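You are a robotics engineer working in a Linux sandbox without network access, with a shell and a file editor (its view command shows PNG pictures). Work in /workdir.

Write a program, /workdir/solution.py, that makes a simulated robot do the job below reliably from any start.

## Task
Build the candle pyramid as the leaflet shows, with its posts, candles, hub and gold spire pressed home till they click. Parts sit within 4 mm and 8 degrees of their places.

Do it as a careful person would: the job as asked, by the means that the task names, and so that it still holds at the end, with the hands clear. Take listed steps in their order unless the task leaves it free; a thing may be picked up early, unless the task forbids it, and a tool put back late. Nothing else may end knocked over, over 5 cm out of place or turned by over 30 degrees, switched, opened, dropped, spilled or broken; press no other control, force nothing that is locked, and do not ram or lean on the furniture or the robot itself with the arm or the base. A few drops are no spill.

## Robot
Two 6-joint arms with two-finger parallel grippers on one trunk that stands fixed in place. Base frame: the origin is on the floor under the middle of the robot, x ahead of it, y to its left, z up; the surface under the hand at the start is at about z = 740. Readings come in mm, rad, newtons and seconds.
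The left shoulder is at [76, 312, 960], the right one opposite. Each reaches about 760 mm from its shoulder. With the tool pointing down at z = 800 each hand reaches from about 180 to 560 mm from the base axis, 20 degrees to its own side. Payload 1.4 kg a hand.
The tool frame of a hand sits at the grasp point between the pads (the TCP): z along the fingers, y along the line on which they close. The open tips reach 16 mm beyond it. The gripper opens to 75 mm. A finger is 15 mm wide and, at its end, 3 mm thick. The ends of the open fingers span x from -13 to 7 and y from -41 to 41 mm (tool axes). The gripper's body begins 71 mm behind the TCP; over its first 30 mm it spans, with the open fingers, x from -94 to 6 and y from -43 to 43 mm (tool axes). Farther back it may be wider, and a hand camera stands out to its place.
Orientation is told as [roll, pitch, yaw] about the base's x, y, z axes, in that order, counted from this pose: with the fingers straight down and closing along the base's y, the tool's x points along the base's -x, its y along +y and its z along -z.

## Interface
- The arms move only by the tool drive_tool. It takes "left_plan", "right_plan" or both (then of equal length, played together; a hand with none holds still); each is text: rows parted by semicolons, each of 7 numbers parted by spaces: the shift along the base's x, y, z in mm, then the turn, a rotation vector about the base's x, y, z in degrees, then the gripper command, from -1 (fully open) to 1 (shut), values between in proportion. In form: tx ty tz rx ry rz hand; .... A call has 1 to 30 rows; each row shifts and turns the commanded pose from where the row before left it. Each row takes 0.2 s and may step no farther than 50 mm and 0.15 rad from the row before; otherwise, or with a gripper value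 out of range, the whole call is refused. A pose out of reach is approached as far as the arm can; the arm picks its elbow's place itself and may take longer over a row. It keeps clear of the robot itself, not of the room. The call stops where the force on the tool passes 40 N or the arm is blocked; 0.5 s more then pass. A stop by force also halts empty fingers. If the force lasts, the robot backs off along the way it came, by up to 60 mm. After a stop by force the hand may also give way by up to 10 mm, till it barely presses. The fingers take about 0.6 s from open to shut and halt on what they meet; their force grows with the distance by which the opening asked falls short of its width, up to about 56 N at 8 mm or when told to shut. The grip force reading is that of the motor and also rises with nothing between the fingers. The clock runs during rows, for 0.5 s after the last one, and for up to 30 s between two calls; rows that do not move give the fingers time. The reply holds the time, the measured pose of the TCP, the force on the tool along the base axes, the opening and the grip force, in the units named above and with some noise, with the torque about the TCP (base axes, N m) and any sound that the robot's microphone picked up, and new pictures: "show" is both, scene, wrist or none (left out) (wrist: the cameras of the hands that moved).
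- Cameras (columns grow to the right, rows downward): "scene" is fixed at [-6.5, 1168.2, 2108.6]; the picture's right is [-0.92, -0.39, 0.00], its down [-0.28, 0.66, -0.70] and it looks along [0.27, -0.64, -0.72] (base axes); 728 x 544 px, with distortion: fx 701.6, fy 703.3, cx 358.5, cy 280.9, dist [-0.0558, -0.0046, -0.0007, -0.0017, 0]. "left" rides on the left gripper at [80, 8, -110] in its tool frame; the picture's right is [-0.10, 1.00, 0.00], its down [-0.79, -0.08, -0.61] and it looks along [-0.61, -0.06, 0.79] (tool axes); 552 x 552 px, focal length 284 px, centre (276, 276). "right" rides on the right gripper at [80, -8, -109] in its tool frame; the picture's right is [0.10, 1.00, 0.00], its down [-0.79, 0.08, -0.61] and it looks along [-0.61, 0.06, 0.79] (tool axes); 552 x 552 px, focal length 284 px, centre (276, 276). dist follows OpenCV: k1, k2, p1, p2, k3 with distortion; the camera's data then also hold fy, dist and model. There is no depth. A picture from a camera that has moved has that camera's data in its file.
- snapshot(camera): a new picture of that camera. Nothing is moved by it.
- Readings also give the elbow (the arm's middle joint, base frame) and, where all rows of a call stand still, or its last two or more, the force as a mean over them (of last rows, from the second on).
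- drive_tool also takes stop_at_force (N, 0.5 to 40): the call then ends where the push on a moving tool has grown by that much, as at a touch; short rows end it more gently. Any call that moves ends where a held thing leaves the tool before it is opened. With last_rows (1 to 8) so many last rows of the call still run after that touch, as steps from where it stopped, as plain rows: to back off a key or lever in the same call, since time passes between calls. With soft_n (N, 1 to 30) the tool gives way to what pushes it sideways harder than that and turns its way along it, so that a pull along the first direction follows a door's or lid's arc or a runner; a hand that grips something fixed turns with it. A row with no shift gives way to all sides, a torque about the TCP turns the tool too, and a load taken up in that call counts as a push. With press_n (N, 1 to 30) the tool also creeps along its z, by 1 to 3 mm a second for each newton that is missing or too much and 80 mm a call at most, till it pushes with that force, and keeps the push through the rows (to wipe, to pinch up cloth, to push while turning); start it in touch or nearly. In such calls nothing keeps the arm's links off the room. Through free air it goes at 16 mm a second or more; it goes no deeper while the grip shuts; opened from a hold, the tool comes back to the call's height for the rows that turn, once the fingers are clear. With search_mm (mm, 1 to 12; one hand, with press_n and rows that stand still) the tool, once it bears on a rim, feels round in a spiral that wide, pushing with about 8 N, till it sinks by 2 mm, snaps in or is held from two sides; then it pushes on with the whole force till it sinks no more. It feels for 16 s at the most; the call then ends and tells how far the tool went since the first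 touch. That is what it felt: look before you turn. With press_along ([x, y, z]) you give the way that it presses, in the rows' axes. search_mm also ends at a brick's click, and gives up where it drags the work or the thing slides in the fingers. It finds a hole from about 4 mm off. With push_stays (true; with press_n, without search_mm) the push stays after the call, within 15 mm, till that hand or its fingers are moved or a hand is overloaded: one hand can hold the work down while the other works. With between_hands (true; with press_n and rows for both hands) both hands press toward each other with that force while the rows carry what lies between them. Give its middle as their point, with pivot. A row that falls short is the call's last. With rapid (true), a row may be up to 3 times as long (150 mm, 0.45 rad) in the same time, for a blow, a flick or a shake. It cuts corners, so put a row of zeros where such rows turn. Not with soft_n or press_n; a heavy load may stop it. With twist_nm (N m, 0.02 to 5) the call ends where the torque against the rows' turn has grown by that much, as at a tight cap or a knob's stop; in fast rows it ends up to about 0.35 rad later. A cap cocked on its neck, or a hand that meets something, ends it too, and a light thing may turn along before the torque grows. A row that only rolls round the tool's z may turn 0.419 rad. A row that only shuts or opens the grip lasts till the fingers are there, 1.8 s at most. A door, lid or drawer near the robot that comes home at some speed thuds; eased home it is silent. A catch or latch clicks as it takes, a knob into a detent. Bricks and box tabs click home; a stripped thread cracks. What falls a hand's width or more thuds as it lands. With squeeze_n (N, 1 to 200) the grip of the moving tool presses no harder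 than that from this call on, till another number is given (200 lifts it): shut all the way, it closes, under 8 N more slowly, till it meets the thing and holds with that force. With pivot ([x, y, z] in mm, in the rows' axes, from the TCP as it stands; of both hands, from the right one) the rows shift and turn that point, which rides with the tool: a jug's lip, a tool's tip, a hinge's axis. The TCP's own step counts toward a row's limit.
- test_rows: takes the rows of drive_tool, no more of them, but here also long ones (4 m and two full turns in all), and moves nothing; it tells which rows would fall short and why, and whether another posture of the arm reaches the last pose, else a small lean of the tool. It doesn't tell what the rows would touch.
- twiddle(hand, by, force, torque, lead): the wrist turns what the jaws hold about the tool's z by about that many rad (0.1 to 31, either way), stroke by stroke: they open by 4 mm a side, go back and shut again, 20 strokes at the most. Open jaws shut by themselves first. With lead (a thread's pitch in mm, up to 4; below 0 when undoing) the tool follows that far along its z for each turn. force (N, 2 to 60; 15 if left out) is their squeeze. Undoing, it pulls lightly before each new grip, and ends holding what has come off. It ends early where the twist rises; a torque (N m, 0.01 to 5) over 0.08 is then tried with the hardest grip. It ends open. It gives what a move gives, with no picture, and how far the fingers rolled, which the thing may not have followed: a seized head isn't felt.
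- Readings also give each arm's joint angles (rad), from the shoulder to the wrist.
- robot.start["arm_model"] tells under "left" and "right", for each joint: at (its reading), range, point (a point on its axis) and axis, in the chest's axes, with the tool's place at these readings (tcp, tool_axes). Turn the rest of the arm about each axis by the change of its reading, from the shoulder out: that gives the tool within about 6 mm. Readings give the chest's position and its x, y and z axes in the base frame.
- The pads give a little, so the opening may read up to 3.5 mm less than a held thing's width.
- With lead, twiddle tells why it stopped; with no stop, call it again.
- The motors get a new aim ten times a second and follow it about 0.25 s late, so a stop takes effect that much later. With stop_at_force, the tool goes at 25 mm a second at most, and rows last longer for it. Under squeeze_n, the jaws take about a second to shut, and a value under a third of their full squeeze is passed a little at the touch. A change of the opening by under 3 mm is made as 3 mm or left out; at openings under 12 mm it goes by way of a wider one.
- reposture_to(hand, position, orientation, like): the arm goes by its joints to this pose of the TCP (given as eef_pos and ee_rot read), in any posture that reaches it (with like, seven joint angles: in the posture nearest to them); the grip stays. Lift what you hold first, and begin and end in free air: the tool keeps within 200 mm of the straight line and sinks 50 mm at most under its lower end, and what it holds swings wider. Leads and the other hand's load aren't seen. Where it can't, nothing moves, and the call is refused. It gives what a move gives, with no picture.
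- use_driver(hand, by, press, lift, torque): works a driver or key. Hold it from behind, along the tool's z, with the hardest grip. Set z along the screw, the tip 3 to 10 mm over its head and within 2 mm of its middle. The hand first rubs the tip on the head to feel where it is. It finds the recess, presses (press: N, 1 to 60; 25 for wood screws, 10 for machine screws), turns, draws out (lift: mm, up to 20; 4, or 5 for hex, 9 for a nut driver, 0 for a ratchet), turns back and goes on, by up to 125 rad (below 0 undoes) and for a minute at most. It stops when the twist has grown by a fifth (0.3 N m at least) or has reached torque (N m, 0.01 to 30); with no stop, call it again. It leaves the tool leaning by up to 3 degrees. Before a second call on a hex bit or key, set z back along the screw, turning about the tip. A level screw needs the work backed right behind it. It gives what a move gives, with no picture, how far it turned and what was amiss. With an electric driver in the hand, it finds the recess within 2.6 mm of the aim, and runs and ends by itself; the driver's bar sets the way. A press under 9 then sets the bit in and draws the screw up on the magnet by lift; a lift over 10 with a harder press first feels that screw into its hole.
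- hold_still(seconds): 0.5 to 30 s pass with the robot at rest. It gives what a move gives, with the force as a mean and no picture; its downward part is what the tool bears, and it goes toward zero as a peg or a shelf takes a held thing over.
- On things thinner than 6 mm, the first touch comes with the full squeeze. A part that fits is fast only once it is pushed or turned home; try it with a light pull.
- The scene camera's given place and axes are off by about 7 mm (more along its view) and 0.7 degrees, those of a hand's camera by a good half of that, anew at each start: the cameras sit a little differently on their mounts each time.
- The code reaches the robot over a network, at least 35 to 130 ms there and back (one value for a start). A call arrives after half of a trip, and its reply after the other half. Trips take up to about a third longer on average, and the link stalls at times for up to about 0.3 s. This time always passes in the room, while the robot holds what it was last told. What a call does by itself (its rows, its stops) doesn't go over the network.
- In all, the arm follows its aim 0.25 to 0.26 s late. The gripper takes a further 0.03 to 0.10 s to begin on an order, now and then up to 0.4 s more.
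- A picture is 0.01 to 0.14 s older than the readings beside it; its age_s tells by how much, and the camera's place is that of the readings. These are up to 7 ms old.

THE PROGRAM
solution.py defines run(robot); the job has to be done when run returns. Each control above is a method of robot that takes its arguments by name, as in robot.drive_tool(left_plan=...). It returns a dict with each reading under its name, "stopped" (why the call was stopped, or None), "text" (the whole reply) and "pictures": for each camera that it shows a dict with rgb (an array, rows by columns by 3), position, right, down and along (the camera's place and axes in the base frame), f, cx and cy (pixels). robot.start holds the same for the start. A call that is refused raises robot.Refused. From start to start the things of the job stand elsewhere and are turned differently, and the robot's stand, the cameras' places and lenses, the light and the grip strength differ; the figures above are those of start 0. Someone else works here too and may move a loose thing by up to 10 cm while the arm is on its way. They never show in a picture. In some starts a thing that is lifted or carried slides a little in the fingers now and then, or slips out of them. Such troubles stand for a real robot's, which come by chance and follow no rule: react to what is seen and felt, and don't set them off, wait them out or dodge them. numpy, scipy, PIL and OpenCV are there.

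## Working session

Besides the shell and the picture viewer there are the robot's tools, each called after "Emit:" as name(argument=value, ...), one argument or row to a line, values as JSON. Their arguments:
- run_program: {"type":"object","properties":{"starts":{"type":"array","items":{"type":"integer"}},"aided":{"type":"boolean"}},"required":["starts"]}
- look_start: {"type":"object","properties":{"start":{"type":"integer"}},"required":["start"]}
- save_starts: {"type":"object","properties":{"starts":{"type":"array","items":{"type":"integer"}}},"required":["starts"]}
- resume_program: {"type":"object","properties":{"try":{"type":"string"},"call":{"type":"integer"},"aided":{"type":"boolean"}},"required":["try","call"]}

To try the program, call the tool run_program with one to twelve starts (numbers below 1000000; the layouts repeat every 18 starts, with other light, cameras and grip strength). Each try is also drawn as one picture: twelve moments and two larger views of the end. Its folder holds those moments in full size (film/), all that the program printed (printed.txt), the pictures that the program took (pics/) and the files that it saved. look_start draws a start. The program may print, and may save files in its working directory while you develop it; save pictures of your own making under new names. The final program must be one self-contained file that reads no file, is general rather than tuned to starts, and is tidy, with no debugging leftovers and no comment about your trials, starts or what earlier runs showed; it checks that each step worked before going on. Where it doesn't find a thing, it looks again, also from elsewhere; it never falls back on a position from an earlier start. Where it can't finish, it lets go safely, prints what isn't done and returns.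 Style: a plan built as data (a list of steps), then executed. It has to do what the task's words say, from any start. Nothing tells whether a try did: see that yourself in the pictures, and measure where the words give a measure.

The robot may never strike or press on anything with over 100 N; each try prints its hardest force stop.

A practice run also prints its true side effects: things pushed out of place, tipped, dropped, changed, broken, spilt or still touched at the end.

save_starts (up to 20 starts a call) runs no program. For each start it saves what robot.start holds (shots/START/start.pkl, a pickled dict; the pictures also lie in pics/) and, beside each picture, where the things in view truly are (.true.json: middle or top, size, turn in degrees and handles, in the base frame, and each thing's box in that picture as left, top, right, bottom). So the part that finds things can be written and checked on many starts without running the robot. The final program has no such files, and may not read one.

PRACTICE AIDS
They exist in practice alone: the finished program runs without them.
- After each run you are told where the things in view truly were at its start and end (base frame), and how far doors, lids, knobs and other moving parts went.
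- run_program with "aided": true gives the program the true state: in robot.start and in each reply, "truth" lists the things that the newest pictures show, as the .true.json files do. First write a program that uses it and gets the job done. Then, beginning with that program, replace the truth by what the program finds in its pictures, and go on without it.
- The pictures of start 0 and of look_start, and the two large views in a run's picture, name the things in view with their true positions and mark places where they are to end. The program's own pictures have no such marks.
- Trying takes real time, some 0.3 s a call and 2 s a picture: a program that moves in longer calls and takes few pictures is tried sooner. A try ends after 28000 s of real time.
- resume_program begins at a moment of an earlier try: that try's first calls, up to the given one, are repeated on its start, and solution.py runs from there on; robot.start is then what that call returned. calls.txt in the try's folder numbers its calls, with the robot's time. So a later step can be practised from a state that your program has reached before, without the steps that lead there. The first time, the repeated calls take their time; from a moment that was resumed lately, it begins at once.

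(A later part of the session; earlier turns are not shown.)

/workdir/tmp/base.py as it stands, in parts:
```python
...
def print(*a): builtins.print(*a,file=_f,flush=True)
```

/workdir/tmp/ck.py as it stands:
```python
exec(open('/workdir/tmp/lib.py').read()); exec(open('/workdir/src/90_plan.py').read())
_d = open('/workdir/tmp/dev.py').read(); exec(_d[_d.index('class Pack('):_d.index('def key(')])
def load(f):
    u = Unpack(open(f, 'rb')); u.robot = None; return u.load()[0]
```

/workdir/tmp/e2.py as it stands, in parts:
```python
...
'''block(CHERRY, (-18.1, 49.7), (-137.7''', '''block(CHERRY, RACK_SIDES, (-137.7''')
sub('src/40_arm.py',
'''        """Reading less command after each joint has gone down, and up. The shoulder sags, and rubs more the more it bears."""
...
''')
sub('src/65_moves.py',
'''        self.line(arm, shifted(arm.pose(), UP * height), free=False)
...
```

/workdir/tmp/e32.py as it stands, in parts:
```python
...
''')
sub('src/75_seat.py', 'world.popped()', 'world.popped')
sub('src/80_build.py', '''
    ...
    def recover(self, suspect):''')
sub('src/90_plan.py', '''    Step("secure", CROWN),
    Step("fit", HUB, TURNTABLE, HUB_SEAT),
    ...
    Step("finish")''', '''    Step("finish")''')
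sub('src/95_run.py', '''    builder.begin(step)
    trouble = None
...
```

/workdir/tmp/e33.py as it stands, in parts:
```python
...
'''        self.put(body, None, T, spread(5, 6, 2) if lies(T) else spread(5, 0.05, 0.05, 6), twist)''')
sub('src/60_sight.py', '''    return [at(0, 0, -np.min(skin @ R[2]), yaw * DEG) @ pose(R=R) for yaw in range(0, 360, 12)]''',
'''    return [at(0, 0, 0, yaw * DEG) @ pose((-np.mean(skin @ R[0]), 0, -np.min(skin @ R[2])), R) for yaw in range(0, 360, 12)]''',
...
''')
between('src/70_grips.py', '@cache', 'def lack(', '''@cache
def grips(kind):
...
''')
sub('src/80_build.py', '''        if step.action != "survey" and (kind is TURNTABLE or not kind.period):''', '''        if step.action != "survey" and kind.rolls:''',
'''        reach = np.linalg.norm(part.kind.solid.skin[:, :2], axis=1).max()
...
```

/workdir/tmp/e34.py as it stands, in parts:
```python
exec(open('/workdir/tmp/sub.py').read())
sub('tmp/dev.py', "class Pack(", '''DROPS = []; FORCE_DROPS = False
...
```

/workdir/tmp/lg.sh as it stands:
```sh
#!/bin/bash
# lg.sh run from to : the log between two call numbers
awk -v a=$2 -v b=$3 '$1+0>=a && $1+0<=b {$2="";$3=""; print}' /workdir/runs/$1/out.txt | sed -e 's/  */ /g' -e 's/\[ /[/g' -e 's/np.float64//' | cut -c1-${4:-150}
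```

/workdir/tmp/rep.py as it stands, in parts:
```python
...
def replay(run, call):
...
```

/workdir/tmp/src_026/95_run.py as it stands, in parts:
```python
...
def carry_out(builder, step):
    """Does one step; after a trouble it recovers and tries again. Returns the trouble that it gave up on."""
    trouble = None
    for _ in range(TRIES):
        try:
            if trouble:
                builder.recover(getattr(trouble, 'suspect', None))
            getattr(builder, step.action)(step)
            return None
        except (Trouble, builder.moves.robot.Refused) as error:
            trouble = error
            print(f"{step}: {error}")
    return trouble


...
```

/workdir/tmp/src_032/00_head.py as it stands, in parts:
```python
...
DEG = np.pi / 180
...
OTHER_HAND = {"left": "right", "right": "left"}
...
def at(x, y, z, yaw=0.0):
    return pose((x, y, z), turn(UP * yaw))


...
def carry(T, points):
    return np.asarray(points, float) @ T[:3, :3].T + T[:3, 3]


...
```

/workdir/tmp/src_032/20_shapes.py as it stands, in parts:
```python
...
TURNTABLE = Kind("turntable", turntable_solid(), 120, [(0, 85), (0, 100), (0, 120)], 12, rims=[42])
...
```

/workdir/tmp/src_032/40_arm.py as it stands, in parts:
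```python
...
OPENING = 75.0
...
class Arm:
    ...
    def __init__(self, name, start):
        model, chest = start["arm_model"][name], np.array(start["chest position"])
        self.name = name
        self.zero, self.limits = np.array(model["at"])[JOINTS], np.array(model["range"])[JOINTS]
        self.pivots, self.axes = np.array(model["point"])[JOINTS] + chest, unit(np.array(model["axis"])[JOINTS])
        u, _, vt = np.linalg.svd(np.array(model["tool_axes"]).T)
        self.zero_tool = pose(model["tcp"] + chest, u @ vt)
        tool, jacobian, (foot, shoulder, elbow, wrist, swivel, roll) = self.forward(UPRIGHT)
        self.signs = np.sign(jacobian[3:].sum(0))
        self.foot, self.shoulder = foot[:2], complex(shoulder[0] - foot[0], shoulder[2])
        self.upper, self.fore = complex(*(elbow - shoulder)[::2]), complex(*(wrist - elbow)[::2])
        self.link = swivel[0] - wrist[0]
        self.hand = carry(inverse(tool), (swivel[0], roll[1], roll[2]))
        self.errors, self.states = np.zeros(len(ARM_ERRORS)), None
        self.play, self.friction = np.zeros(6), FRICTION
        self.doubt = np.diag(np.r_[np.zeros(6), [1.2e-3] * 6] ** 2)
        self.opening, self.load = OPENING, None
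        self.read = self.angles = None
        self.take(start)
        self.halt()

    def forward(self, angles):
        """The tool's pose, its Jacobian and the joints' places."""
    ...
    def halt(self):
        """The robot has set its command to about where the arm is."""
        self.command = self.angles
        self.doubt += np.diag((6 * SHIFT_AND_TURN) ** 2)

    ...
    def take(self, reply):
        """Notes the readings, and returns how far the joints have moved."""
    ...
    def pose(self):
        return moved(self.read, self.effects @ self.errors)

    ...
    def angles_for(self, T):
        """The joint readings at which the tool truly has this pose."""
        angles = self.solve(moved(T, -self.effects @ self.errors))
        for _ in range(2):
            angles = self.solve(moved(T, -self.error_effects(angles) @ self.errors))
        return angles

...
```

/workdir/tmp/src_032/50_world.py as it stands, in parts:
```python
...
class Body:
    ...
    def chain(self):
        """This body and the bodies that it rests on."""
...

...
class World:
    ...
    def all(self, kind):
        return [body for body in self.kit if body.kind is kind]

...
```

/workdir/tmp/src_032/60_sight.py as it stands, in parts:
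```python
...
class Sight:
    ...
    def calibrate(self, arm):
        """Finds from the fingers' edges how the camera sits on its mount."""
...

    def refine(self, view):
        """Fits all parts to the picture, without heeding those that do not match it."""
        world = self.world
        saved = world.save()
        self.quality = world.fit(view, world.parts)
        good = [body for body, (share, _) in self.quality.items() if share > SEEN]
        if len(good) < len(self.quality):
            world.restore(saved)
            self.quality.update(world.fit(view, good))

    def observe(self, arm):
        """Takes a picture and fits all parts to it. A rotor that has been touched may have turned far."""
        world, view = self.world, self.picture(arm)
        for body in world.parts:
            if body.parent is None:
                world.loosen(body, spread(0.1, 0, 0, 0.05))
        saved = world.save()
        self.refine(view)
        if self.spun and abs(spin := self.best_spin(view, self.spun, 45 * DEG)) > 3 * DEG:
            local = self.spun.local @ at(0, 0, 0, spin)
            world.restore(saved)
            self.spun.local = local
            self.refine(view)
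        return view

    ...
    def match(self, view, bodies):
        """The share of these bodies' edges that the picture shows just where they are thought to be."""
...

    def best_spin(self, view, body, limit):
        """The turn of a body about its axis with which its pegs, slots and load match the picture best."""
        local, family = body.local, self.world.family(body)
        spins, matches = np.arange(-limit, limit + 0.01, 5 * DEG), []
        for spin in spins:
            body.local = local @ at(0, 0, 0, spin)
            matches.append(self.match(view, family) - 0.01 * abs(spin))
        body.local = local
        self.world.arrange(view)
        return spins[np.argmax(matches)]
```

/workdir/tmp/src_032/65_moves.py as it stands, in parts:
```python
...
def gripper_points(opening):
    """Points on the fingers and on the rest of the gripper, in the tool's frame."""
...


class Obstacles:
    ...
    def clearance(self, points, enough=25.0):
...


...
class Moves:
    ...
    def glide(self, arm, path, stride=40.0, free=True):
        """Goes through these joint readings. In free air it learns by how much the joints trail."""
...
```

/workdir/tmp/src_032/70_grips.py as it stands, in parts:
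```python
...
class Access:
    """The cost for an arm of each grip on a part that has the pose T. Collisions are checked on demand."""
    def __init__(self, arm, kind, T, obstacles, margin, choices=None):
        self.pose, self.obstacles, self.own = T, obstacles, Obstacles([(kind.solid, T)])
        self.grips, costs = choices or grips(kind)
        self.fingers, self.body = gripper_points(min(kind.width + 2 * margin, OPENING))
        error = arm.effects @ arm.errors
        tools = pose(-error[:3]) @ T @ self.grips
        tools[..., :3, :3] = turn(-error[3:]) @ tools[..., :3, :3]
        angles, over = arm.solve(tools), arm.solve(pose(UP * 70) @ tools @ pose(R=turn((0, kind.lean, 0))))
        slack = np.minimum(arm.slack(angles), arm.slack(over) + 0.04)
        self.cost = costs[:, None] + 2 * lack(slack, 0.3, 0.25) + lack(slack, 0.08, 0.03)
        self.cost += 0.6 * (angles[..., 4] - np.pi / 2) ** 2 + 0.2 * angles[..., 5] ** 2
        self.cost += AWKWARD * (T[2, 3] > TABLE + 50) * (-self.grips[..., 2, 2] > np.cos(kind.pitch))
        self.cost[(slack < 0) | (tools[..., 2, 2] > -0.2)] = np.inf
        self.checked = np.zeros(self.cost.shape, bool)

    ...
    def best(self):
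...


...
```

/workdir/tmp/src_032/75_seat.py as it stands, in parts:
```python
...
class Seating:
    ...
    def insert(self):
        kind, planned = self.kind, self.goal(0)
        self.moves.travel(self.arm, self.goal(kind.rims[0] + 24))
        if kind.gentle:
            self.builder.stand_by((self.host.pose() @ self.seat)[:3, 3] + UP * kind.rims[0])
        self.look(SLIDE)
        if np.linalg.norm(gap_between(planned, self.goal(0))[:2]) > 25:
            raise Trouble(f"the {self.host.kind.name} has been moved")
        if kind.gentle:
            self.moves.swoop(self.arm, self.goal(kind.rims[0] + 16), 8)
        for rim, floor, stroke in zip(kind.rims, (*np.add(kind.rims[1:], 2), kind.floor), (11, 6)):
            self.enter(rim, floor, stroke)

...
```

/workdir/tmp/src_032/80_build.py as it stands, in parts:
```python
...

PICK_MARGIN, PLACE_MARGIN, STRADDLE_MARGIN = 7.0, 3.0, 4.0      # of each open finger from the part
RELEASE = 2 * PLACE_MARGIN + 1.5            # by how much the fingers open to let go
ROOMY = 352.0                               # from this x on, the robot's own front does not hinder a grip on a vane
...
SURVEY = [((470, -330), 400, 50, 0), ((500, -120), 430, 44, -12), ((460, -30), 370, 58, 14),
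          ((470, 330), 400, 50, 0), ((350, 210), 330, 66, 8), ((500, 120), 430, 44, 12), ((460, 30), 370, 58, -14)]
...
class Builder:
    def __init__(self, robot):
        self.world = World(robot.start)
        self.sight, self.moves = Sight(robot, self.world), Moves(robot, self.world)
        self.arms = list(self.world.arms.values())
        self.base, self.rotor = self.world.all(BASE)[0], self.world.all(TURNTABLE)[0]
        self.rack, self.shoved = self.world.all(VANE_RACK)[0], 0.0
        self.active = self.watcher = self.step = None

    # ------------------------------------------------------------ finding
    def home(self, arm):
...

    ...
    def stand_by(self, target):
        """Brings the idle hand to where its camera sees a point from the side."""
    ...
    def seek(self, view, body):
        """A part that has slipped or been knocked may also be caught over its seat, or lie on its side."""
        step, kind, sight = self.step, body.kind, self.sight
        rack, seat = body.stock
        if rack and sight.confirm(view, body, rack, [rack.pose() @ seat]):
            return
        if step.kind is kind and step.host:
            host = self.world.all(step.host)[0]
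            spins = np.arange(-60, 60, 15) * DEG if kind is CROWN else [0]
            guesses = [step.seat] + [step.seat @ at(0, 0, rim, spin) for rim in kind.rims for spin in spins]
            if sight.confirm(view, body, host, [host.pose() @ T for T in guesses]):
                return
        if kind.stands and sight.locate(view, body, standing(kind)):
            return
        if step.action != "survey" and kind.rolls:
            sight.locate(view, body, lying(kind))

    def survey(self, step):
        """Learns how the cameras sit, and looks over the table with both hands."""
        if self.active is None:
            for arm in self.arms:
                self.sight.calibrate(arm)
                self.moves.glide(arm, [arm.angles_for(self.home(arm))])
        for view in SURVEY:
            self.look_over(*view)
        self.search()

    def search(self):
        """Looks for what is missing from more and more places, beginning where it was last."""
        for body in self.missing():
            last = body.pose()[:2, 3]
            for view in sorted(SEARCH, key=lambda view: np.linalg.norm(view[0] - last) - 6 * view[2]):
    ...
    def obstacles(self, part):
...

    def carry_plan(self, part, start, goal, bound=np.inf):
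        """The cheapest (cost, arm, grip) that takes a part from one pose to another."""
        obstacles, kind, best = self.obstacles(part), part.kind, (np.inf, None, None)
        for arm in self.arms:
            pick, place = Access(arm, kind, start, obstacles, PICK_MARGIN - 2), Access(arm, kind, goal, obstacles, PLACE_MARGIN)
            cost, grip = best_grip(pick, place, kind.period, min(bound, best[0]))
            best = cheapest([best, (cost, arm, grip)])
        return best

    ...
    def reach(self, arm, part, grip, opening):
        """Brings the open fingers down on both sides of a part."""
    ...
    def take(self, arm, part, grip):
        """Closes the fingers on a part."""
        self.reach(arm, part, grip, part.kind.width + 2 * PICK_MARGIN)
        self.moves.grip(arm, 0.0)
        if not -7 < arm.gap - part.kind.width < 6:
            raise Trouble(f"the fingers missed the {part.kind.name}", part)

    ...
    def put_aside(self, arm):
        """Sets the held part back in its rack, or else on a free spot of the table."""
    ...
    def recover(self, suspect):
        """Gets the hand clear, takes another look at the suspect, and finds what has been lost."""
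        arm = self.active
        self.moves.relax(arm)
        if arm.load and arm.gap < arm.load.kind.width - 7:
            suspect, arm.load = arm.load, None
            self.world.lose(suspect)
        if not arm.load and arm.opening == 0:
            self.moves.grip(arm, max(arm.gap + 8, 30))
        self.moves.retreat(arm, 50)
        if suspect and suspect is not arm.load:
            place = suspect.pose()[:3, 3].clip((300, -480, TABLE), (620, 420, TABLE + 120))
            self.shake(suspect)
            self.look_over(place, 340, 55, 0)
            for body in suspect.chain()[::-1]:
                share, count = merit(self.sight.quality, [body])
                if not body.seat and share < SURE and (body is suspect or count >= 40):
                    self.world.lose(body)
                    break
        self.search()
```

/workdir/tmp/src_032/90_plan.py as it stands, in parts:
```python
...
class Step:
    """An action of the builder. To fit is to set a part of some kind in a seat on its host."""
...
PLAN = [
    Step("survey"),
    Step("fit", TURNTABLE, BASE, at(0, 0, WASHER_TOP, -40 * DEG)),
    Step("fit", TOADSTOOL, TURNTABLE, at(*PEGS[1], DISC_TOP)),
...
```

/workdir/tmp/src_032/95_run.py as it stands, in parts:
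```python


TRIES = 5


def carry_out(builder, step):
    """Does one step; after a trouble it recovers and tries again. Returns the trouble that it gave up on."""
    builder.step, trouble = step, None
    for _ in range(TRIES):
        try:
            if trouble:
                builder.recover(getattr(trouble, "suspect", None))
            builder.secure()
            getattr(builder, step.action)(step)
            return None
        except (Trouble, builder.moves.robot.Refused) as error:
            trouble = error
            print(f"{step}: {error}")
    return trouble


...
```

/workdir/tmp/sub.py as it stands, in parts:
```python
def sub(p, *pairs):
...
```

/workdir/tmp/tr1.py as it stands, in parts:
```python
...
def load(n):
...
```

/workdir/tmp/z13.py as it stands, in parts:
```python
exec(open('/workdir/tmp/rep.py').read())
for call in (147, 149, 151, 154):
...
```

```bash
cd /workdir; for r in runs/030_* runs/032_*; do echo "== $r"; grep -h -E "stroke (left|right)|best_spin|turn_rotor|align" $r/out.txt | grep -v "seek" | awk '{ $2="";$3=""; print }' | cut -c1-90 | awk '/stroke/{printf "\n%s :", $0; next} /best_spin/{printf " %s@%s", $NF,$1; next} /align/{printf "\nALIGN"}' ; echo; done 2>&1 | cut -c1-260 | head -150
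```

```text
== runs/030_start200
 5@6 20@6 15@6 -10@6 30@6 35@8 35@8 15@8 5@8 0@63
64   stroke left <-5.7 4.8 101.0 p44 h-40> turntable turntable 0.94 : 0@76
76   stroke left <0.0 7.4 101.0 p44 h-90> turntable turntable 0.97 : 0@88 0@114
115   stroke left <7.9 4.5 100.3 p50 h-149> turntable turntable 1.05 : 0@126
126   stroke left <7.9 -4.5 100.3 p50 h150> turntable turntable 1.08 : 0@137 0@159
160   stroke left <-0.0 -9.1 100.3 p50 h90> turntable turntable 1.01 : 0@171
171   stroke left <-7.0 -5.8 100.3 p50 h40> turntable turntable 1.02 : 0@182 0@423 0@426 0@437 0@462
463   stroke right <-3.1 0.0 21.3 p50 h0> vane vane -1.06 : 0@473 0@495
496   stroke right <-1.4 0.0 22.0 p44 h0> vane vane -0.98 : 0@504 0@526
527   stroke right <-1.4 0.0 22.0 p44 h0> vane vane -1.14 : 0@537 0@561
562   stroke right <73.4 -0.0 11.7 p37 h180> vane vane -1.14 : 0@572 0@597
598   stroke right <73.4 -0.0 11.7 p37 h180> vane vane -1.06 : 0@606 0@627 0@655
ALIGN
ALIGN
656   stroke right <73.4 -0.0 11.7 p37 h180> vane vane -0.06 : 0@664
== runs/030_start201
 10@6 40@6 -20@6 -5@6 0@8 5@8 -10@8 15@8 0@67
68   stroke left <-4.7 2.7 101.7 p37 h-30> turntable turntable 1.05 : 0@79
79   stroke left <0.0 5.4 101.7 p37 h-90> turntable turntable 1.06 : 0@90 0@108
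109   stroke left <-0.9 5.4 101.7 p37 h-80> turntable turntable -1.36 : 0@120
120   stroke left <-5.4 0.0 101.7 p37 h0> turntable turntable -1.38 : 0@132
== runs/030_start202
 10@6 5@6 10@6 55@6 0@6 0@8 0@8 -15@8 -35@8 0@65
66   stroke left <-6.4 3.7 101.0 p44 h-30> turntable turntable 1.05 : 0@77
77   stroke left <0.0 7.4 101.0 p44 h-90> turntable turntable 1.06 : 0@89 0@113
114   stroke left <5.7 4.8 101.0 p44 h-140> turntable turntable 1.05 : 0@125
125   stroke left <7.0 -2.5 101.0 p44 h160> turntable turntable 1.06 : 0@136 0@159
160   stroke left <1.3 -7.3 101.0 p44 h100> turntable turntable 1.01 : 0@172
172   stroke left <-5.7 -4.8 101.0 p44 h40> turntable turntable 1.02 : 0@183 0@447 0@473 0@477
488   stroke right <-4.6 0.0 20.3 p56 h0> vane vane -1.08 : 0@497 0@516 0@524
525   stroke right <-3.1 0.0 21.3 p50 h0> vane vane -1.11 : 0@534 0@553
554   stroke right <-3.1 0.0 21.3 p50 h0> vane vane -0.99 : 0@563 0@589 0@599
600   stroke right <73.4 -0.0 11.7 p37 h180> vane vane -1.09 : 0@609 0@656
657   stroke right <73.4 -0.0 11.7 p37 h180> vane vane -1.05 : 0@665 0@704 0@711 0@720 0@724 0@741 0@770 0@782
ALIGN
ALIGN
783   stroke right <73.4 -0.0 11.7 p37 h180> vane vane -0.22 : 0@791
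== runs/030_start203
 -25@6 10@6 -10@6 -15@6 0@6
== runs/030_start204
 -15@6 -25@6 0@8 0@8 5@8 55@8 0@26 0@26 0@67
68   stroke left <-6.4 3.7 101.0 p44 h-30> turntable turntable 1.05 : 0@79
79   stroke left <0.0 7.4 101.0 p44 h-90> turntable turntable 1.06 : 0@90 0@111
112   stroke left <6.4 3.7 101.0 p44 h-149> turntable turntable 1.05 : 0@123
123   stroke left <6.4 -3.7 101.0 p44 h150> turntable turntable 1.06 : 0@134 0@155
156   stroke left <-0.0 -7.4 101.0 p44 h90> turntable turntable 1.03 : 0@167
167   stroke left <-6.4 -3.7 101.0 p44 h29> turntable turntable 1.04 : 0@178 0@411 0@433
434   stroke right <-3.1 0.0 21.3 p50 h0> vane vane -1.06 : 0@443 0@465
466   stroke right <-1.4 0.0 22.0 p44 h0> vane vane -1.05 : 0@475 0@495
496   stroke right <-1.4 0.0 22.0 p44 h0> vane vane -1.10 : 0@505 0@526
527   stroke right <71.4 -0.0 12.1 p29 h180> vane vane -1.07 : 0@535 0@555
556   stroke right <71.4 -0.0 12.1 p29 h180> vane vane -1.05 : 0@564 0@586 0@612
ALIGN
ALIGN
613   stroke right <73.4 -0.0 11.7 p37 h180> vane vane -0.36 : 0@621
== runs/030_start205
 10@6 10@6 50@6 10@6 0@6 0@8 0@8 -35@8 0@8 0@69
70   stroke left <-4.2 3.5 101.7 p37 h-40> turntable turntable 0.94 : 0@82
82   stroke left <0.0 5.4 101.7 p37 h-90> turntable turntable 0.97 : 0@93 0@112
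113   stroke left <4.7 2.7 101.7 p37 h-149> turntable turntable 1.05 : 0@125
125   stroke left <4.7 -2.7 101.7 p37 h150> turntable turntable 1.07 : 0@136 0@158
159   stroke left <-0.0 -5.4 101.7 p37 h90> turntable turntable 1.05 : 0@170
170   stroke left <-4.7 -2.7 101.7 p37 h29> turntable turntable 1.06 : 0@181 0@438 0@445 0@448 0@451 0@454 0@466 0@487
488   stroke right <-3.1 0.0 21.3 p50 h0> vane vane -1.07 : 0@497 0@519
520   stroke right <-1.4 0.0 22.0 p44 h0> vane vane -1.12 : 0@529 0@548
549   stroke right <-1.4 0.0 22.0 p44 h0> vane vane -1.01 : 0@558 0@581
582   stroke right <71.4 -0.0 12.1 p29 h180> vane vane -1.08 : 0@590 0@609 0@616
617   stroke right <71.4 -0.0 12.1 p29 h180> vane vane -1.04 : 0@626 0@643 0@651 0@672 0@675 0@678 0@689
ALIGN
ALIGN
690   stroke right <73.4 -0.0 11.7 p37 h180> vane vane -0.19 : 0@698
== runs/030_start206
 10@6 30@6 0@62
63   stroke left <-5.7 4.8 101.0 p44 h-40> turntable turntable 0.84 : 0@74
74   stroke left <0.0 7.4 101.0 p44 h-90> turntable turntable 0.86 : 0@85 0@106
107   stroke left <5.7 4.8 101.0 p44 h-140> turntable turntable 1.05 : 0@118
118   stroke left <7.0 -2.5 101.0 p44 h160> turntable turntable 1.04 : 0@129 0@152
153   stroke left <1.6 -8.9 100.3 p50 h100> turntable turntable 1.07 : 0@164
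164   stroke left <-6.4 -3.7 101.0 p44 h29> turntable turntable 1.09 : 0@175 0@404 0@428
429   stroke right <-1.4 0.0 22.0 p44 h0> vane vane -1.05 : 0@438 0@459
460   stroke right <-1.4 0.0 22.0 p44 h0> vane vane -1.03 : 0@469 0@493
494   stroke right <-1.4 0.0 22.0 p44 h0> vane vane -1.05 : 0@503 0@524
525   stroke right <71.4 -0.0 12.1 p29 h180> vane vane -1.04 : 0@533 0@552
553   stroke right <71.4 -0.0 12.1 p29 h180> vane vane -1.08 : 0@562 0@587 0@613
ALIGN
ALIGN
== runs/030_start207
 -35@6 -25@6 5@8 -15@10 -40@10 45@10 -15@10 0@70 0@79
80   stroke left <-4.2 3.5 101.7 p37 h-40> turntable turntable 0.94 : 0@91
91   stroke left <0.0 5.4 101.7 p37 h-90> turntable turntable 0.96 : 0@102 0@125
126   stroke left <4.7 2.7 101.7 p37 h-149> turntable turntable 1.05 : 0@138
138   stroke left <4.7 -2.7 101.7 p37 h150> turntable turntable 1.05 : 0@150 0@173
174   stroke left <-0.0 -5.4 101.7 p37 h90> turntable turntable 1.02 : 0@185
185   stroke left <-4.7 -2.7 101.7 p37 h29> turntable turntable 1.03 : 0@196 0@418 0@459 0@469
470   stroke right <-3.1 0.0 21.3 p50 h0> vane vane -1.06 : 0@479 0@510
511   stroke right <-3.1 0.0 21.3 p50 h0> vane vane -1.10 :
519   stroke left <-4.6 0.0 20.3 p56 h0> vane vane -1.10 : 0@533 0@555 0@567
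568   stroke right <-1.4 0.0 22.0 p44 h0> vane vane -1.07 : 0@577 0@598
599   stroke right <73.4 -0.0 11.7 p37 h180> vane vane -1.16 : 0@608 0@625 0@633
634   stroke right <73.4 -0.0 11.7 p37 h180> vane vane -1.06 : 0@642
642   stroke right <73.4 -0.0 11.7 p37 h180> vane vane -1.26 : 0@650
650   stroke right <73.4 -0.0 11.7 p37 h180> vane vane -1.48 : 0@656
656   stroke right <73.4 -0.0 11.7 p37 h180> vane vane -1.48 : 0@664
664   stroke right <71.4 -0.0 12.1 p29 h180> vane vane -0.84 : 0@675
675   stroke right <75.4 -0.0 11.0 p44 h180> vane vane -1.04 :
== runs/030_start208
 -5@6 -5@6 -20@6 0@61
62   stroke left <-7.3 1.3 101.0 p44 h-10> turntable turntable 1.15 : -10@73
73   stroke left <-3.1 8.5 100.3 p50 h-69> turntable turntable 1.32 : -10@86 0@105
106   stroke left <-1.6 8.9 100.3 p50 h-80> turntable turntable -1.47 : 0@118
118   stroke left <-7.3 -1.3 101.0 p44 h10> turntable turntable -1.47 : 0@130 0@153
154   stroke right <-0.0 -5.4 101.7 p37 h90> turntable turntable 0.70 : 0@165 0@402 0@405 0@417 0@438
439   stroke right <-6.1 0.0 19.3 p62 h0> vane vane -1.05 : 0@448 0@472
473   stroke right <-4.6 0.0 20.3 p56 h0> vane vane -1.04 : 0@484 0@506
507   stroke right <-4.6 0.0 20.3 p56 h0> vane vane -1.02 : 0@519 0@545 0@552 0@560
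561   stroke right <75.4 -0.0 11.0 p44 h180> vane vane -1.10 : 0@570 0@592
593   stroke right <75.4 -0.0 11.0 p44 h180> vane vane -1.08 : 0@603 0@624 0@660
ALIGN
ALIGN
661   stroke right <71.4 -0.0 12.1 p29 h180> vane vane -0.59 : 0@669
== runs/030_start209
 -15@6 5@6 10@6 5@6 5@6 -5@8 -5@8 35@8 -5@8 0@64
65   stroke left <-6.4 3.7 101.0 p44 h-30> turntable turntable 0.94 : 0@76
76   stroke left <0.0 7.4 101.0 p44 h-90> turntable turntable 0.96 : 5@88 0@108
109   stroke left <5.7 4.8 101.0 p44 h-140> turntable turntable 1.05 : 0@121
121   stroke left <7.0 -2.5 101.0 p44 h160> turntable turntable 1.05 : 0@132 0@153
154   stroke left <1.3 -7.3 101.0 p44 h100> turntable turntable 1.07 : 0@166
166   stroke left <-5.7 -4.8 101.0 p44 h40> turntable turntable 1.09 : 0@177 0@426 0@455 0@464 0@468 0@485
497   stroke right <-4.6 0.0 20.3 p56 h0> vane vane -1.08 : 0@506 0@533
534   stroke right <-3.1 0.0 21.3 p50 h0> vane vane -1.03 : 0@545 0@569
570   stroke right <-3.1 0.0 21.3 p50 h0> vane vane -1.11 : 0@579 0@602
603   stroke right <73.4 -0.0 11.7 p37 h180> vane vane -1.13 : 0@612 0@638
639   stroke right <73.4 -0.0 11.7 p37 h180> vane vane -1.01 : 0@649 0@673 0@700 0@703 0@719 0@723 -15@739
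== runs/030_start210
 0@6 0@8 10@8
44   stroke left <-5.7 4.8 101.0 p44 h-40> turntable turntable 0.84 : 5@55 0@80
81   stroke right <-4.7 2.7 101.7 p37 h-30> turntable turntable 1.05 : 0@92 0@114
115   stroke left <-1.6 8.9 100.3 p50 h-80> turntable turntable -1.47 : -5@127
127   stroke left <-8.9 -1.6 100.3 p50 h10> turntable turntable -1.39 : 0@140 0@166
167   stroke right <-0.0 -5.4 101.7 p37 h90> turntable turntable 0.59 : 0@178 0@406 0@421 0@443 0@450 0@457 0@462 0@471 0@476 5@481 0@486 0@492
513   stroke right <-4.8 -5.7 21.0 p44 h50> hub hub 0.21 : 0@519
519   stroke right <-4.8 -5.7 21.0 p44 h50> hub hub 0.20 : 0@525
525   stroke right <-4.8 -5.7 21.0 p44 h50> hub hub 0.20 :
== runs/030_start211
 5@6 -5@8 0@8 0@66
67   stroke left <-8.5 3.1 100.3 p50 h-20> turntable turntable 1.05 : -10@78
78   stroke left <-1.6 8.9 100.3 p50 h-80> turntable turntable 1.23 : -20@90 0@117
118   stroke left <7.9 4.5 100.3 p50 h-149> turntable turntable 0.94 : 0@129
129   stroke left <8.5 -3.1 100.3 p50 h160> turntable turntable 0.95 : 0@140 0@162
```

```bash
cd /workdir; for r in runs/032_*; do echo "== $r"; grep -h -E "stroke (left|right)|best_spin" $r/out.txt | awk '{ $2="";$3=""; print }' | cut -c1-90 | awk '/stroke/{printf "\n%s %s %s %s:", $1, $3, $9, $NF; next} /best_spin/{ if ($1>40) printf " %s@%s", $NF,$1; next}' | grep -E " -?[1-9][0-9]*@" ; done 2>&1 | cut -c1-200; tmp/lg.sh 032_start300 105 140 150
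```

```text
== runs/032_start300
43 left turntable 0.84: 5@54 0@78
113 left turntable -1.47: -25@125
== runs/032_start302
== runs/032_start303
83 left turntable 1.06: 5@96 0@137
== runs/032_start304
69 left turntable -1.36: 5@81
== runs/032_start305
129 left turntable -1.36: -25@140
== runs/032_start306
== runs/032_start307
== runs/032_start309
== runs/032_start310
70 right turntable 0.84: 5@81
== runs/032_start311
== runs/032_start315
== runs/032_start317
105 look left fir 0.82/57 turnta 0.78/95 base 0.76/222 OFF [-2.04 -0.48 8.83] tilt 0.3 hand [16.3 -0.46 27.75]
106 line <475.0 -37.2 803.0 p44 h-37> err [0.59 -0.89 2.16] F [1. -0.3 1.1] OFF [-0.75 -0.8 3.73] tilt 0.3
107 coax F [0.2 0.3 1.2] OFF [-0.83 -0.46 1.07] tilt 0.4
107 sink -1.00
107 bottom_out
108 push 3 F [1. -1.3 3. ] gap 19.8 OFF [-1.57 0.16 -1.12] tilt 0.3
108 let_go left turntable
109 relax F [0.4 -0.2 -0.8] OFF [-0.36 0.48 0.5 ] tilt 0.6
110 grip 27.30 gap 26.9 F [0.24 -0.24 -0.12]
111 line <476.8 -37.1 860.8 p45 h-38> err [-1.57 0.89 -2. ] F [-1.6 0.8 -1.6]
112 best_spin 0
112 look left fir 0.88/58 base 0.77/217
112 misfit 0.63 aside -0.02 high 0.7 deg, clicks 0 popped 0
113 CHECKPOINT before step 4 call 113 real 661 s
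113 === STEP 4 fit the fir
113 fit fit the fir
113 misfit 357.01 aside -30.27 high 0.1 deg, clicks 0 popped 0
113 aim fit the fir
113 turn_rotor -1.73 0.19
113 stroke_plan (1.66 left <-1.6 8.9 100.3 p50 h-80> turntable turntable -1.47)
113 stroke left <-1.6 8.9 100.3 p50 h-80> turntable turntable -1.47
113 reach left turntable <-1.6 8.9 100.3 p50 h-80> 26.00
114 travel left <498.8 -62.0 960.7 p50 h3> [-0.17 1.76 3.45] q3 1.04
115 look left turnta 0.76/94 base 0.82/75
116 line <498.8 -61.9 876.9 p50 h3> err [1.58 -0.27 1.47] F [-0.4 -0.4 1.6]
117 look left turnta 0.64/169 base 0.80/137
118 line <498.7 -62.1 862.9 p50 h3> err [0.32 -0.62 1.22] F [0.1 0.4 0.2]
119 grip 0.00 gap 10.9 F [-0.15 0.52 0.79]
121 line <506.0 -53.0 864.3 p50 h-80> err [0.09 -1.3 0.49] F [-3.2 0.89 -0.37]
122 relax F [-1.9 1. -0.7]
123 grip 18.40 gap 18.9 F [-0.37 0.09 -0.25]
124 line <506.7 -54.8 960.6 p50 h-80> err [0.42 0.04 -2.21] F [0.1 -0.1 -1.9]
125 best_spin -25
125 look left turnta 0.86/92 base 0.82/79
125 stroke_plan (0.88 left <-7.0 -2.5 101.0 p44 h20> turntable turntable -1.04)
125 stroke left <-7.0 -2.5 101.0 p44 h20> turntable turntable -1.04
125 reach left turntable <-7.0 -2.5 101.0 p44 h20> 26.00
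126 travel left <500.4 -60.9 960.6 p44 h-5> [2.41 0.77 -4.98] q3 0.98
127 look left turnta 0.82/131 base 0.83/94
127 TROUBLE the turntable has been moved
127 recover None
128 relax F [0.7 -2.2 0.3]
129 line <484.5 -44.5 1009.8 p44 h-5> err [1.77 -0.45 -0.72] F [0.3 0.3 -1.2]
129 search
129 fit fit the fir
129 misfit 379.60 aside -30.19 high 0.1 deg, clicks 0 popped 0
129 aim fit the fir
129 turn_rotor -1.73 0.19
129 stroke_plan (1.65 left <-9.1 0.0 100.3 p50 h0> turntable turntable -1.47)
129 stroke left <-9.1 0.0 100.3 p50 h0> turntable turntable -1.47
129 reach left turntable <-9.1 0.0 100.3 p50 h0> 26.00
130 travel left <498.8 -61.3 960.6 p49 h0> [-0.63 2.42 2.51] q3 1.11
131 look left turnta 0.76/94 base 0.83/82
132 line <498.9 -61.3 876.9 p49 h0> err [0.5 0.25 1.69] F [-0.5 0. 0.7]
133 look left turnta 0.66/162 base 0.80/155
134 line <498.8 -61.5 862.9 p49 h0> err [1.01 0.47 1.97] F [-0.3 1.1 0.9]
136 grip 0.00 gap 10.6 F [0.57 -0.16 0.29]
138 line <507.1 -54.2 863.1 p50 h-83> err [-0.42 -0.46 0.01] F [-3.51 1.35 -0.71]
139 relax F [-1.1 0.1 -1. ]
140 grip 18.40 gap 18.9 F [0.51 -0.51 -0.14]
```

```bash
cd /workdir; cat > tmp/z16.py <<'E'
import sys,glob,pickle,numpy as np,re
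for run,a,b in [('030_start208',55,125),('030_start211',60,125),('032_start305',120,165),('032_start300',108,150),('030_start209',690,745)]:
    print(run); out=[]
    for f in sorted(glob.glob(f'runs/{run}/p0*.pkl')):
        n=int(f[-8:-4])
        if a<=n<=b:
            parts=pickle.load(open(f,'rb'))[5]
            t=[p for p in parts if p[0]=='turntable'][0]; bs=[p for p in parts if p[0]=='base'][0]
            out.append('%d:%.0f'%(n,np.degrees(np.arctan2(t[1][1,0],t[1][0,0])-np.arctan2(bs[1][1,0],bs[1][0,0]))))
    print(' '.join(out))
    print([l.split()[0]+':%.0f'%np.degrees(float(l.split()[-1])) for l in open(f'runs/{run}/out.txt') if ' stroke left' in l or ' stroke right' in l][:6])
E
python tmp/z16.py
```

```text
030_start208
61:-40 64:-40 66:-40 73:17 75:17 77:25 86:90 88:100 90:100 94:100 96:100 98:100 105:100 108:100 110:100 118:16 120:18 122:17
['62:66', '73:76', '106:-84', '118:-84', '154:40', '439:-60']
030_start211
66:-41 69:-41 71:-41 78:8 80:8 82:18 90:68 92:68 94:68 100:68 102:88 104:88 106:88 108:88 110:88 117:88 120:88 122:88
['67:60', '78:70', '118:54', '129:54', '163:60', '174:62']
032_start305
120:68 122:68 128:68 131:68 133:68 140:-35 142:-14 146:-12 148:-10 156:-82 159:-82 161:-82 165:-82
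['87:54', '98:55', '129:-78', '140:-53', '144:-72', '181:36']
032_start300
112:69 115:69 117:69 125:-40 127:-15 131:-15 133:-14 142:-98 145:-98 147:-98
['43:48', '79:60', '113:-84', '125:-60', '129:-84', '165:37']
030_start209
691:8 693:8 695:8 697:8 700:8 703:8 705:8 719:7 723:7 725:7 727:7 733:7 735:7 739:-8
['65:54', '76:55', '109:60', '121:60', '154:61', '166:62']
```

```bash
cd /workdir; cat > tmp/z17.py <<'E'
exec(open('/workdir/tmp/rep.py').read())
for run,call,true in [('032_start300',125,25),('032_start305',140,25),('030_start211',90,20),('030_start211',78,10),('030_start211',102,0),('030_start208',73,8),('030_start208',86,10)]:
    b,w,arm,v=replay(run,call); t=w.all(TURNTABLE)[0]; loc=t.local@at(0,0,0,true*DEG); r=[]
    for s in range(-45,46,5):
        t.local=loc@at(0,0,0,s*DEG); r.append(b.sight.match(v,[t]))
    print(run,call,' '.join('%.3f'%x for x in np.array(r)-r[9]))
E
python tmp/z17.py
```

```text
032_start300 125 0.001 0.004 -0.012 -0.011 0.003 -0.006 -0.006 -0.011 -0.002 0.000 -0.012 0.000 -0.006 -0.010 0.002 0.006 -0.002 -0.006 -0.010
032_start305 140 -0.002 -0.015 -0.009 0.009 0.008 0.005 0.004 0.004 0.005 0.000 0.000 0.008 0.005 0.007 0.007 0.007 0.007 -0.000 0.007
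030_start211 90 -0.002 0.012 -0.000 0.004 0.003 0.008 -0.000 0.001 0.001 0.000 0.008 -0.001 0.007 0.006 0.003 0.005 -0.002 -0.003 0.001
030_start211 78 0.004 0.002 0.005 -0.001 -0.010 -0.002 -0.000 0.001 -0.003 0.000 0.002 -0.002 -0.003 0.001 -0.007 -0.005 0.003 0.007 0.001
030_start211 102 -0.077 -0.098 -0.097 -0.071 -0.075 -0.052 -0.058 -0.040 -0.024 0.000 -0.044 -0.062 -0.069 -0.066 -0.079 -0.073 -0.078 -0.082 -0.070
030_start208 73 -0.060 -0.049 -0.043 -0.017 -0.005 -0.010 -0.016 -0.015 -0.005 0.000 -0.016 -0.049 -0.070 -0.039 -0.054 -0.007 -0.015 -0.016 -0.008
030_start208 86 0.017 0.006 0.001 0.007 0.008 0.008 0.005 0.012 0.013 0.000 0.008 0.010 0.004 0.010 0.005 0.007 0.006 0.015 0.013
```

```bash
cd /workdir; cat > tmp/e1.py <<'E'
exec(open('/workdir/tmp/sub.py').read())
sub('src/60_sight.py',
 'self.best_spin(view, self.spun, 45 * DEG)) > 3 * DEG', 'self.best_spin(view, self.spun, 45 * DEG, 0.025)) > 3 * DEG',
 '''    def best_spin(self, view, body, limit):
        """The turn of a body about its axis with which its pegs, slots and load match the picture best."""''',
 '''    def best_spin(self, view, body, limit, lead=0.0):
        """The turn of a body about its axis with which its pegs, slots and load match best, and by this lead over none."""''',
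 'self.match(view, family) - 0.01 * abs(spin))', 'self.match(view, family) - 0.01 * abs(spin) - lead * (abs(spin) > DEG))')
sub('src/70_grips.py',
 '''        self.cost[(slack < 0) | (tools[..., 2, 2] > -0.2)] = np.inf
''', '''        for failed in arm.failed:
            near = np.linalg.norm(tools[..., :2, 3] - failed[:2, 3], axis=-1) < 30
            self.cost += 3 * near * np.exp(((tools[..., :3, :3] * failed[:3, :3]).sum((-1, -2)) - 3) / (13 * DEG) ** 2)
        self.cost[(slack < (0 if choices else 0.06)) | (tools[..., 2, 2] > -0.2)] = np.inf
''')
sub('src/40_arm.py', '''        self.opening, self.load = OPENING, None
''', '''        self.opening, self.load = OPENING, None
        self.bound_for, self.failed = None, []      # the goal of the last long move, and such goals that led to trouble
''')
sub('src/65_moves.py', '''        world = self.world
        other = world.arms[OTHER_HAND[arm.name]]
''', '''        world, arm.bound_for = self.world, goal
        other = world.arms[OTHER_HAND[arm.name]]
''')
sub('src/75_seat.py', '''        if kind.gentle:
            self.builder.stand_by(''', '''        if kind.gentle and self.builder.base in self.host.chain():
            self.builder.stand_by(''')
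sub('src/80_build.py',
 '''PICK_MARGIN, PLACE_MARGIN, STRADDLE_MARGIN = 7.0, 3.0, 4.0      # of each open finger from the part
''', '''PICK_MARGINS = (7.0, 5.5, 4.0)              # of each open finger from the part, as its neighbours allow
PLACE_MARGIN, STRADDLE_MARGIN = 3.0, 4.0
''',
 'Access(arm, kind, start, obstacles, PICK_MARGIN - 2), ', 'Access(arm, kind, start, obstacles, PICK_MARGINS[-1]), ',
 '''        self.reach(arm, part, grip, part.kind.width + 2 * PICK_MARGIN)
''', '''        obstacles, tool = self.obstacles(part), part.pose() @ grip

        def room(margin):
            fingers, _ = gripper_points(part.kind.width + 2 * margin)
            return min(margin, obstacles.clearance(carry(tool, fingers)) + 2)

        self.reach(arm, part, grip, part.kind.width + 2 * max(PICK_MARGINS, key=room))
''')
sub('src/95_run.py', 'TRIES = 5', 'TRIES = 8')
E
python tmp/e1.py; cat tmp/sub.py
```

```text
def sub(p, *pairs):
    p='/workdir/'+p; s=open(p).read()
    for a,b in zip(pairs[::2],pairs[1::2]):
        assert s.count(a)==1,(p,a,s.count(a)); s=s.replace(a,b)
    open(p,'w').write(s)
def between(p, a, b, new):
    p='/workdir/'+p; s=open(p).read(); assert s.count(a)==1,(a,s.count(a)); i=s.index(a); j=s.index(b,i) if b else len(s)
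    open(p,'w').write(s[:i]+new+s[j:])
```

```bash
cd /workdir; cat > tmp/e2.py <<'E'
exec(open('/workdir/tmp/sub.py').read())
sub('src/40_arm.py', '''        self.bound_for, self.failed = None, []      # the goal of the last long move, and such goals that led to trouble
        self.read = self.angles = None
        self.take(start)
        self.halt()
''', '''        self.read = self.angles = None
        self.take(start)
        self.halt()
        self.bound_for, self.failed = self.read, []     # the goal of the last long move, and such goals that led to trouble
''')
sub('src/80_build.py',
'''        self.active = self.watcher = self.step = None
''', '''        self.active, self.watcher = self.arms[0], None      # the arm that works, and one that is out to watch it
        self.step = self.kept = None                        # the step under way, and a part held through its last trouble

    def begin(self, step):
        self.step, self.kept = step, None
        for arm in self.arms:
            arm.failed = []
''',
'''    def survey(self, step):
        """Learns how the cameras sit, and looks over the table with both hands."""
        if self.active is None:
            for arm in self.arms:
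                self.sight.calibrate(arm)
                self.moves.glide(arm, [arm.angles_for(self.home(arm))])
        for view in SURVEY:
''', '''    def calibrate(self, step):
        """Learns how the cameras sit, and brings both hands to their waiting places."""
        for arm in self.arms:
            self.sight.calibrate(arm)
            self.moves.glide(arm, [arm.angles_for(self.home(arm))])

    def survey(self, step):
        """Looks over the table with both hands."""
        for view in SURVEY:
''',
'''        """Gets the hand clear, takes another look at the suspect, and finds what has been lost."""
        arm = self.active
''', '''        """Gets the hand clear, takes another look at the suspect, and finds what has been lost.

        A part that is still in the hand after two troubles is put aside, to be gripped anew.
        """
        arm = self.active
        arm.failed.append(arm.bound_for)
''',
'''                    break
        self.search()
''', '''                    break
        self.search()
        self.kept = None if arm.load is self.kept else arm.load
        if arm.load and not self.kept:
            self.put_aside(arm)
''',
'''        if step.action != "survey" and kind.rolls:''', '''        if step.action == "fit" and kind.rolls:''')
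sub('src/90_plan.py', '''    Step("survey"),
''', '''    Step("calibrate"),
    Step("survey"),
''')
sub('src/95_run.py', '''    builder.step, trouble = step, None
''', '''    trouble = None
    builder.begin(step)
''')
E
python tmp/e2.py; ./mk.sh 99 "MAX_TROUBLES=20; MAX_CALLS=1100; FORCE_DROPS=False"; (time python tmp/mock.py 3) 2>&1 | tail -15
```

```text
3 calls 359 time 709.8999999999999 real 99.27572083473206

real	1m40.384s
user	1m39.619s
sys	0m0.772s
```

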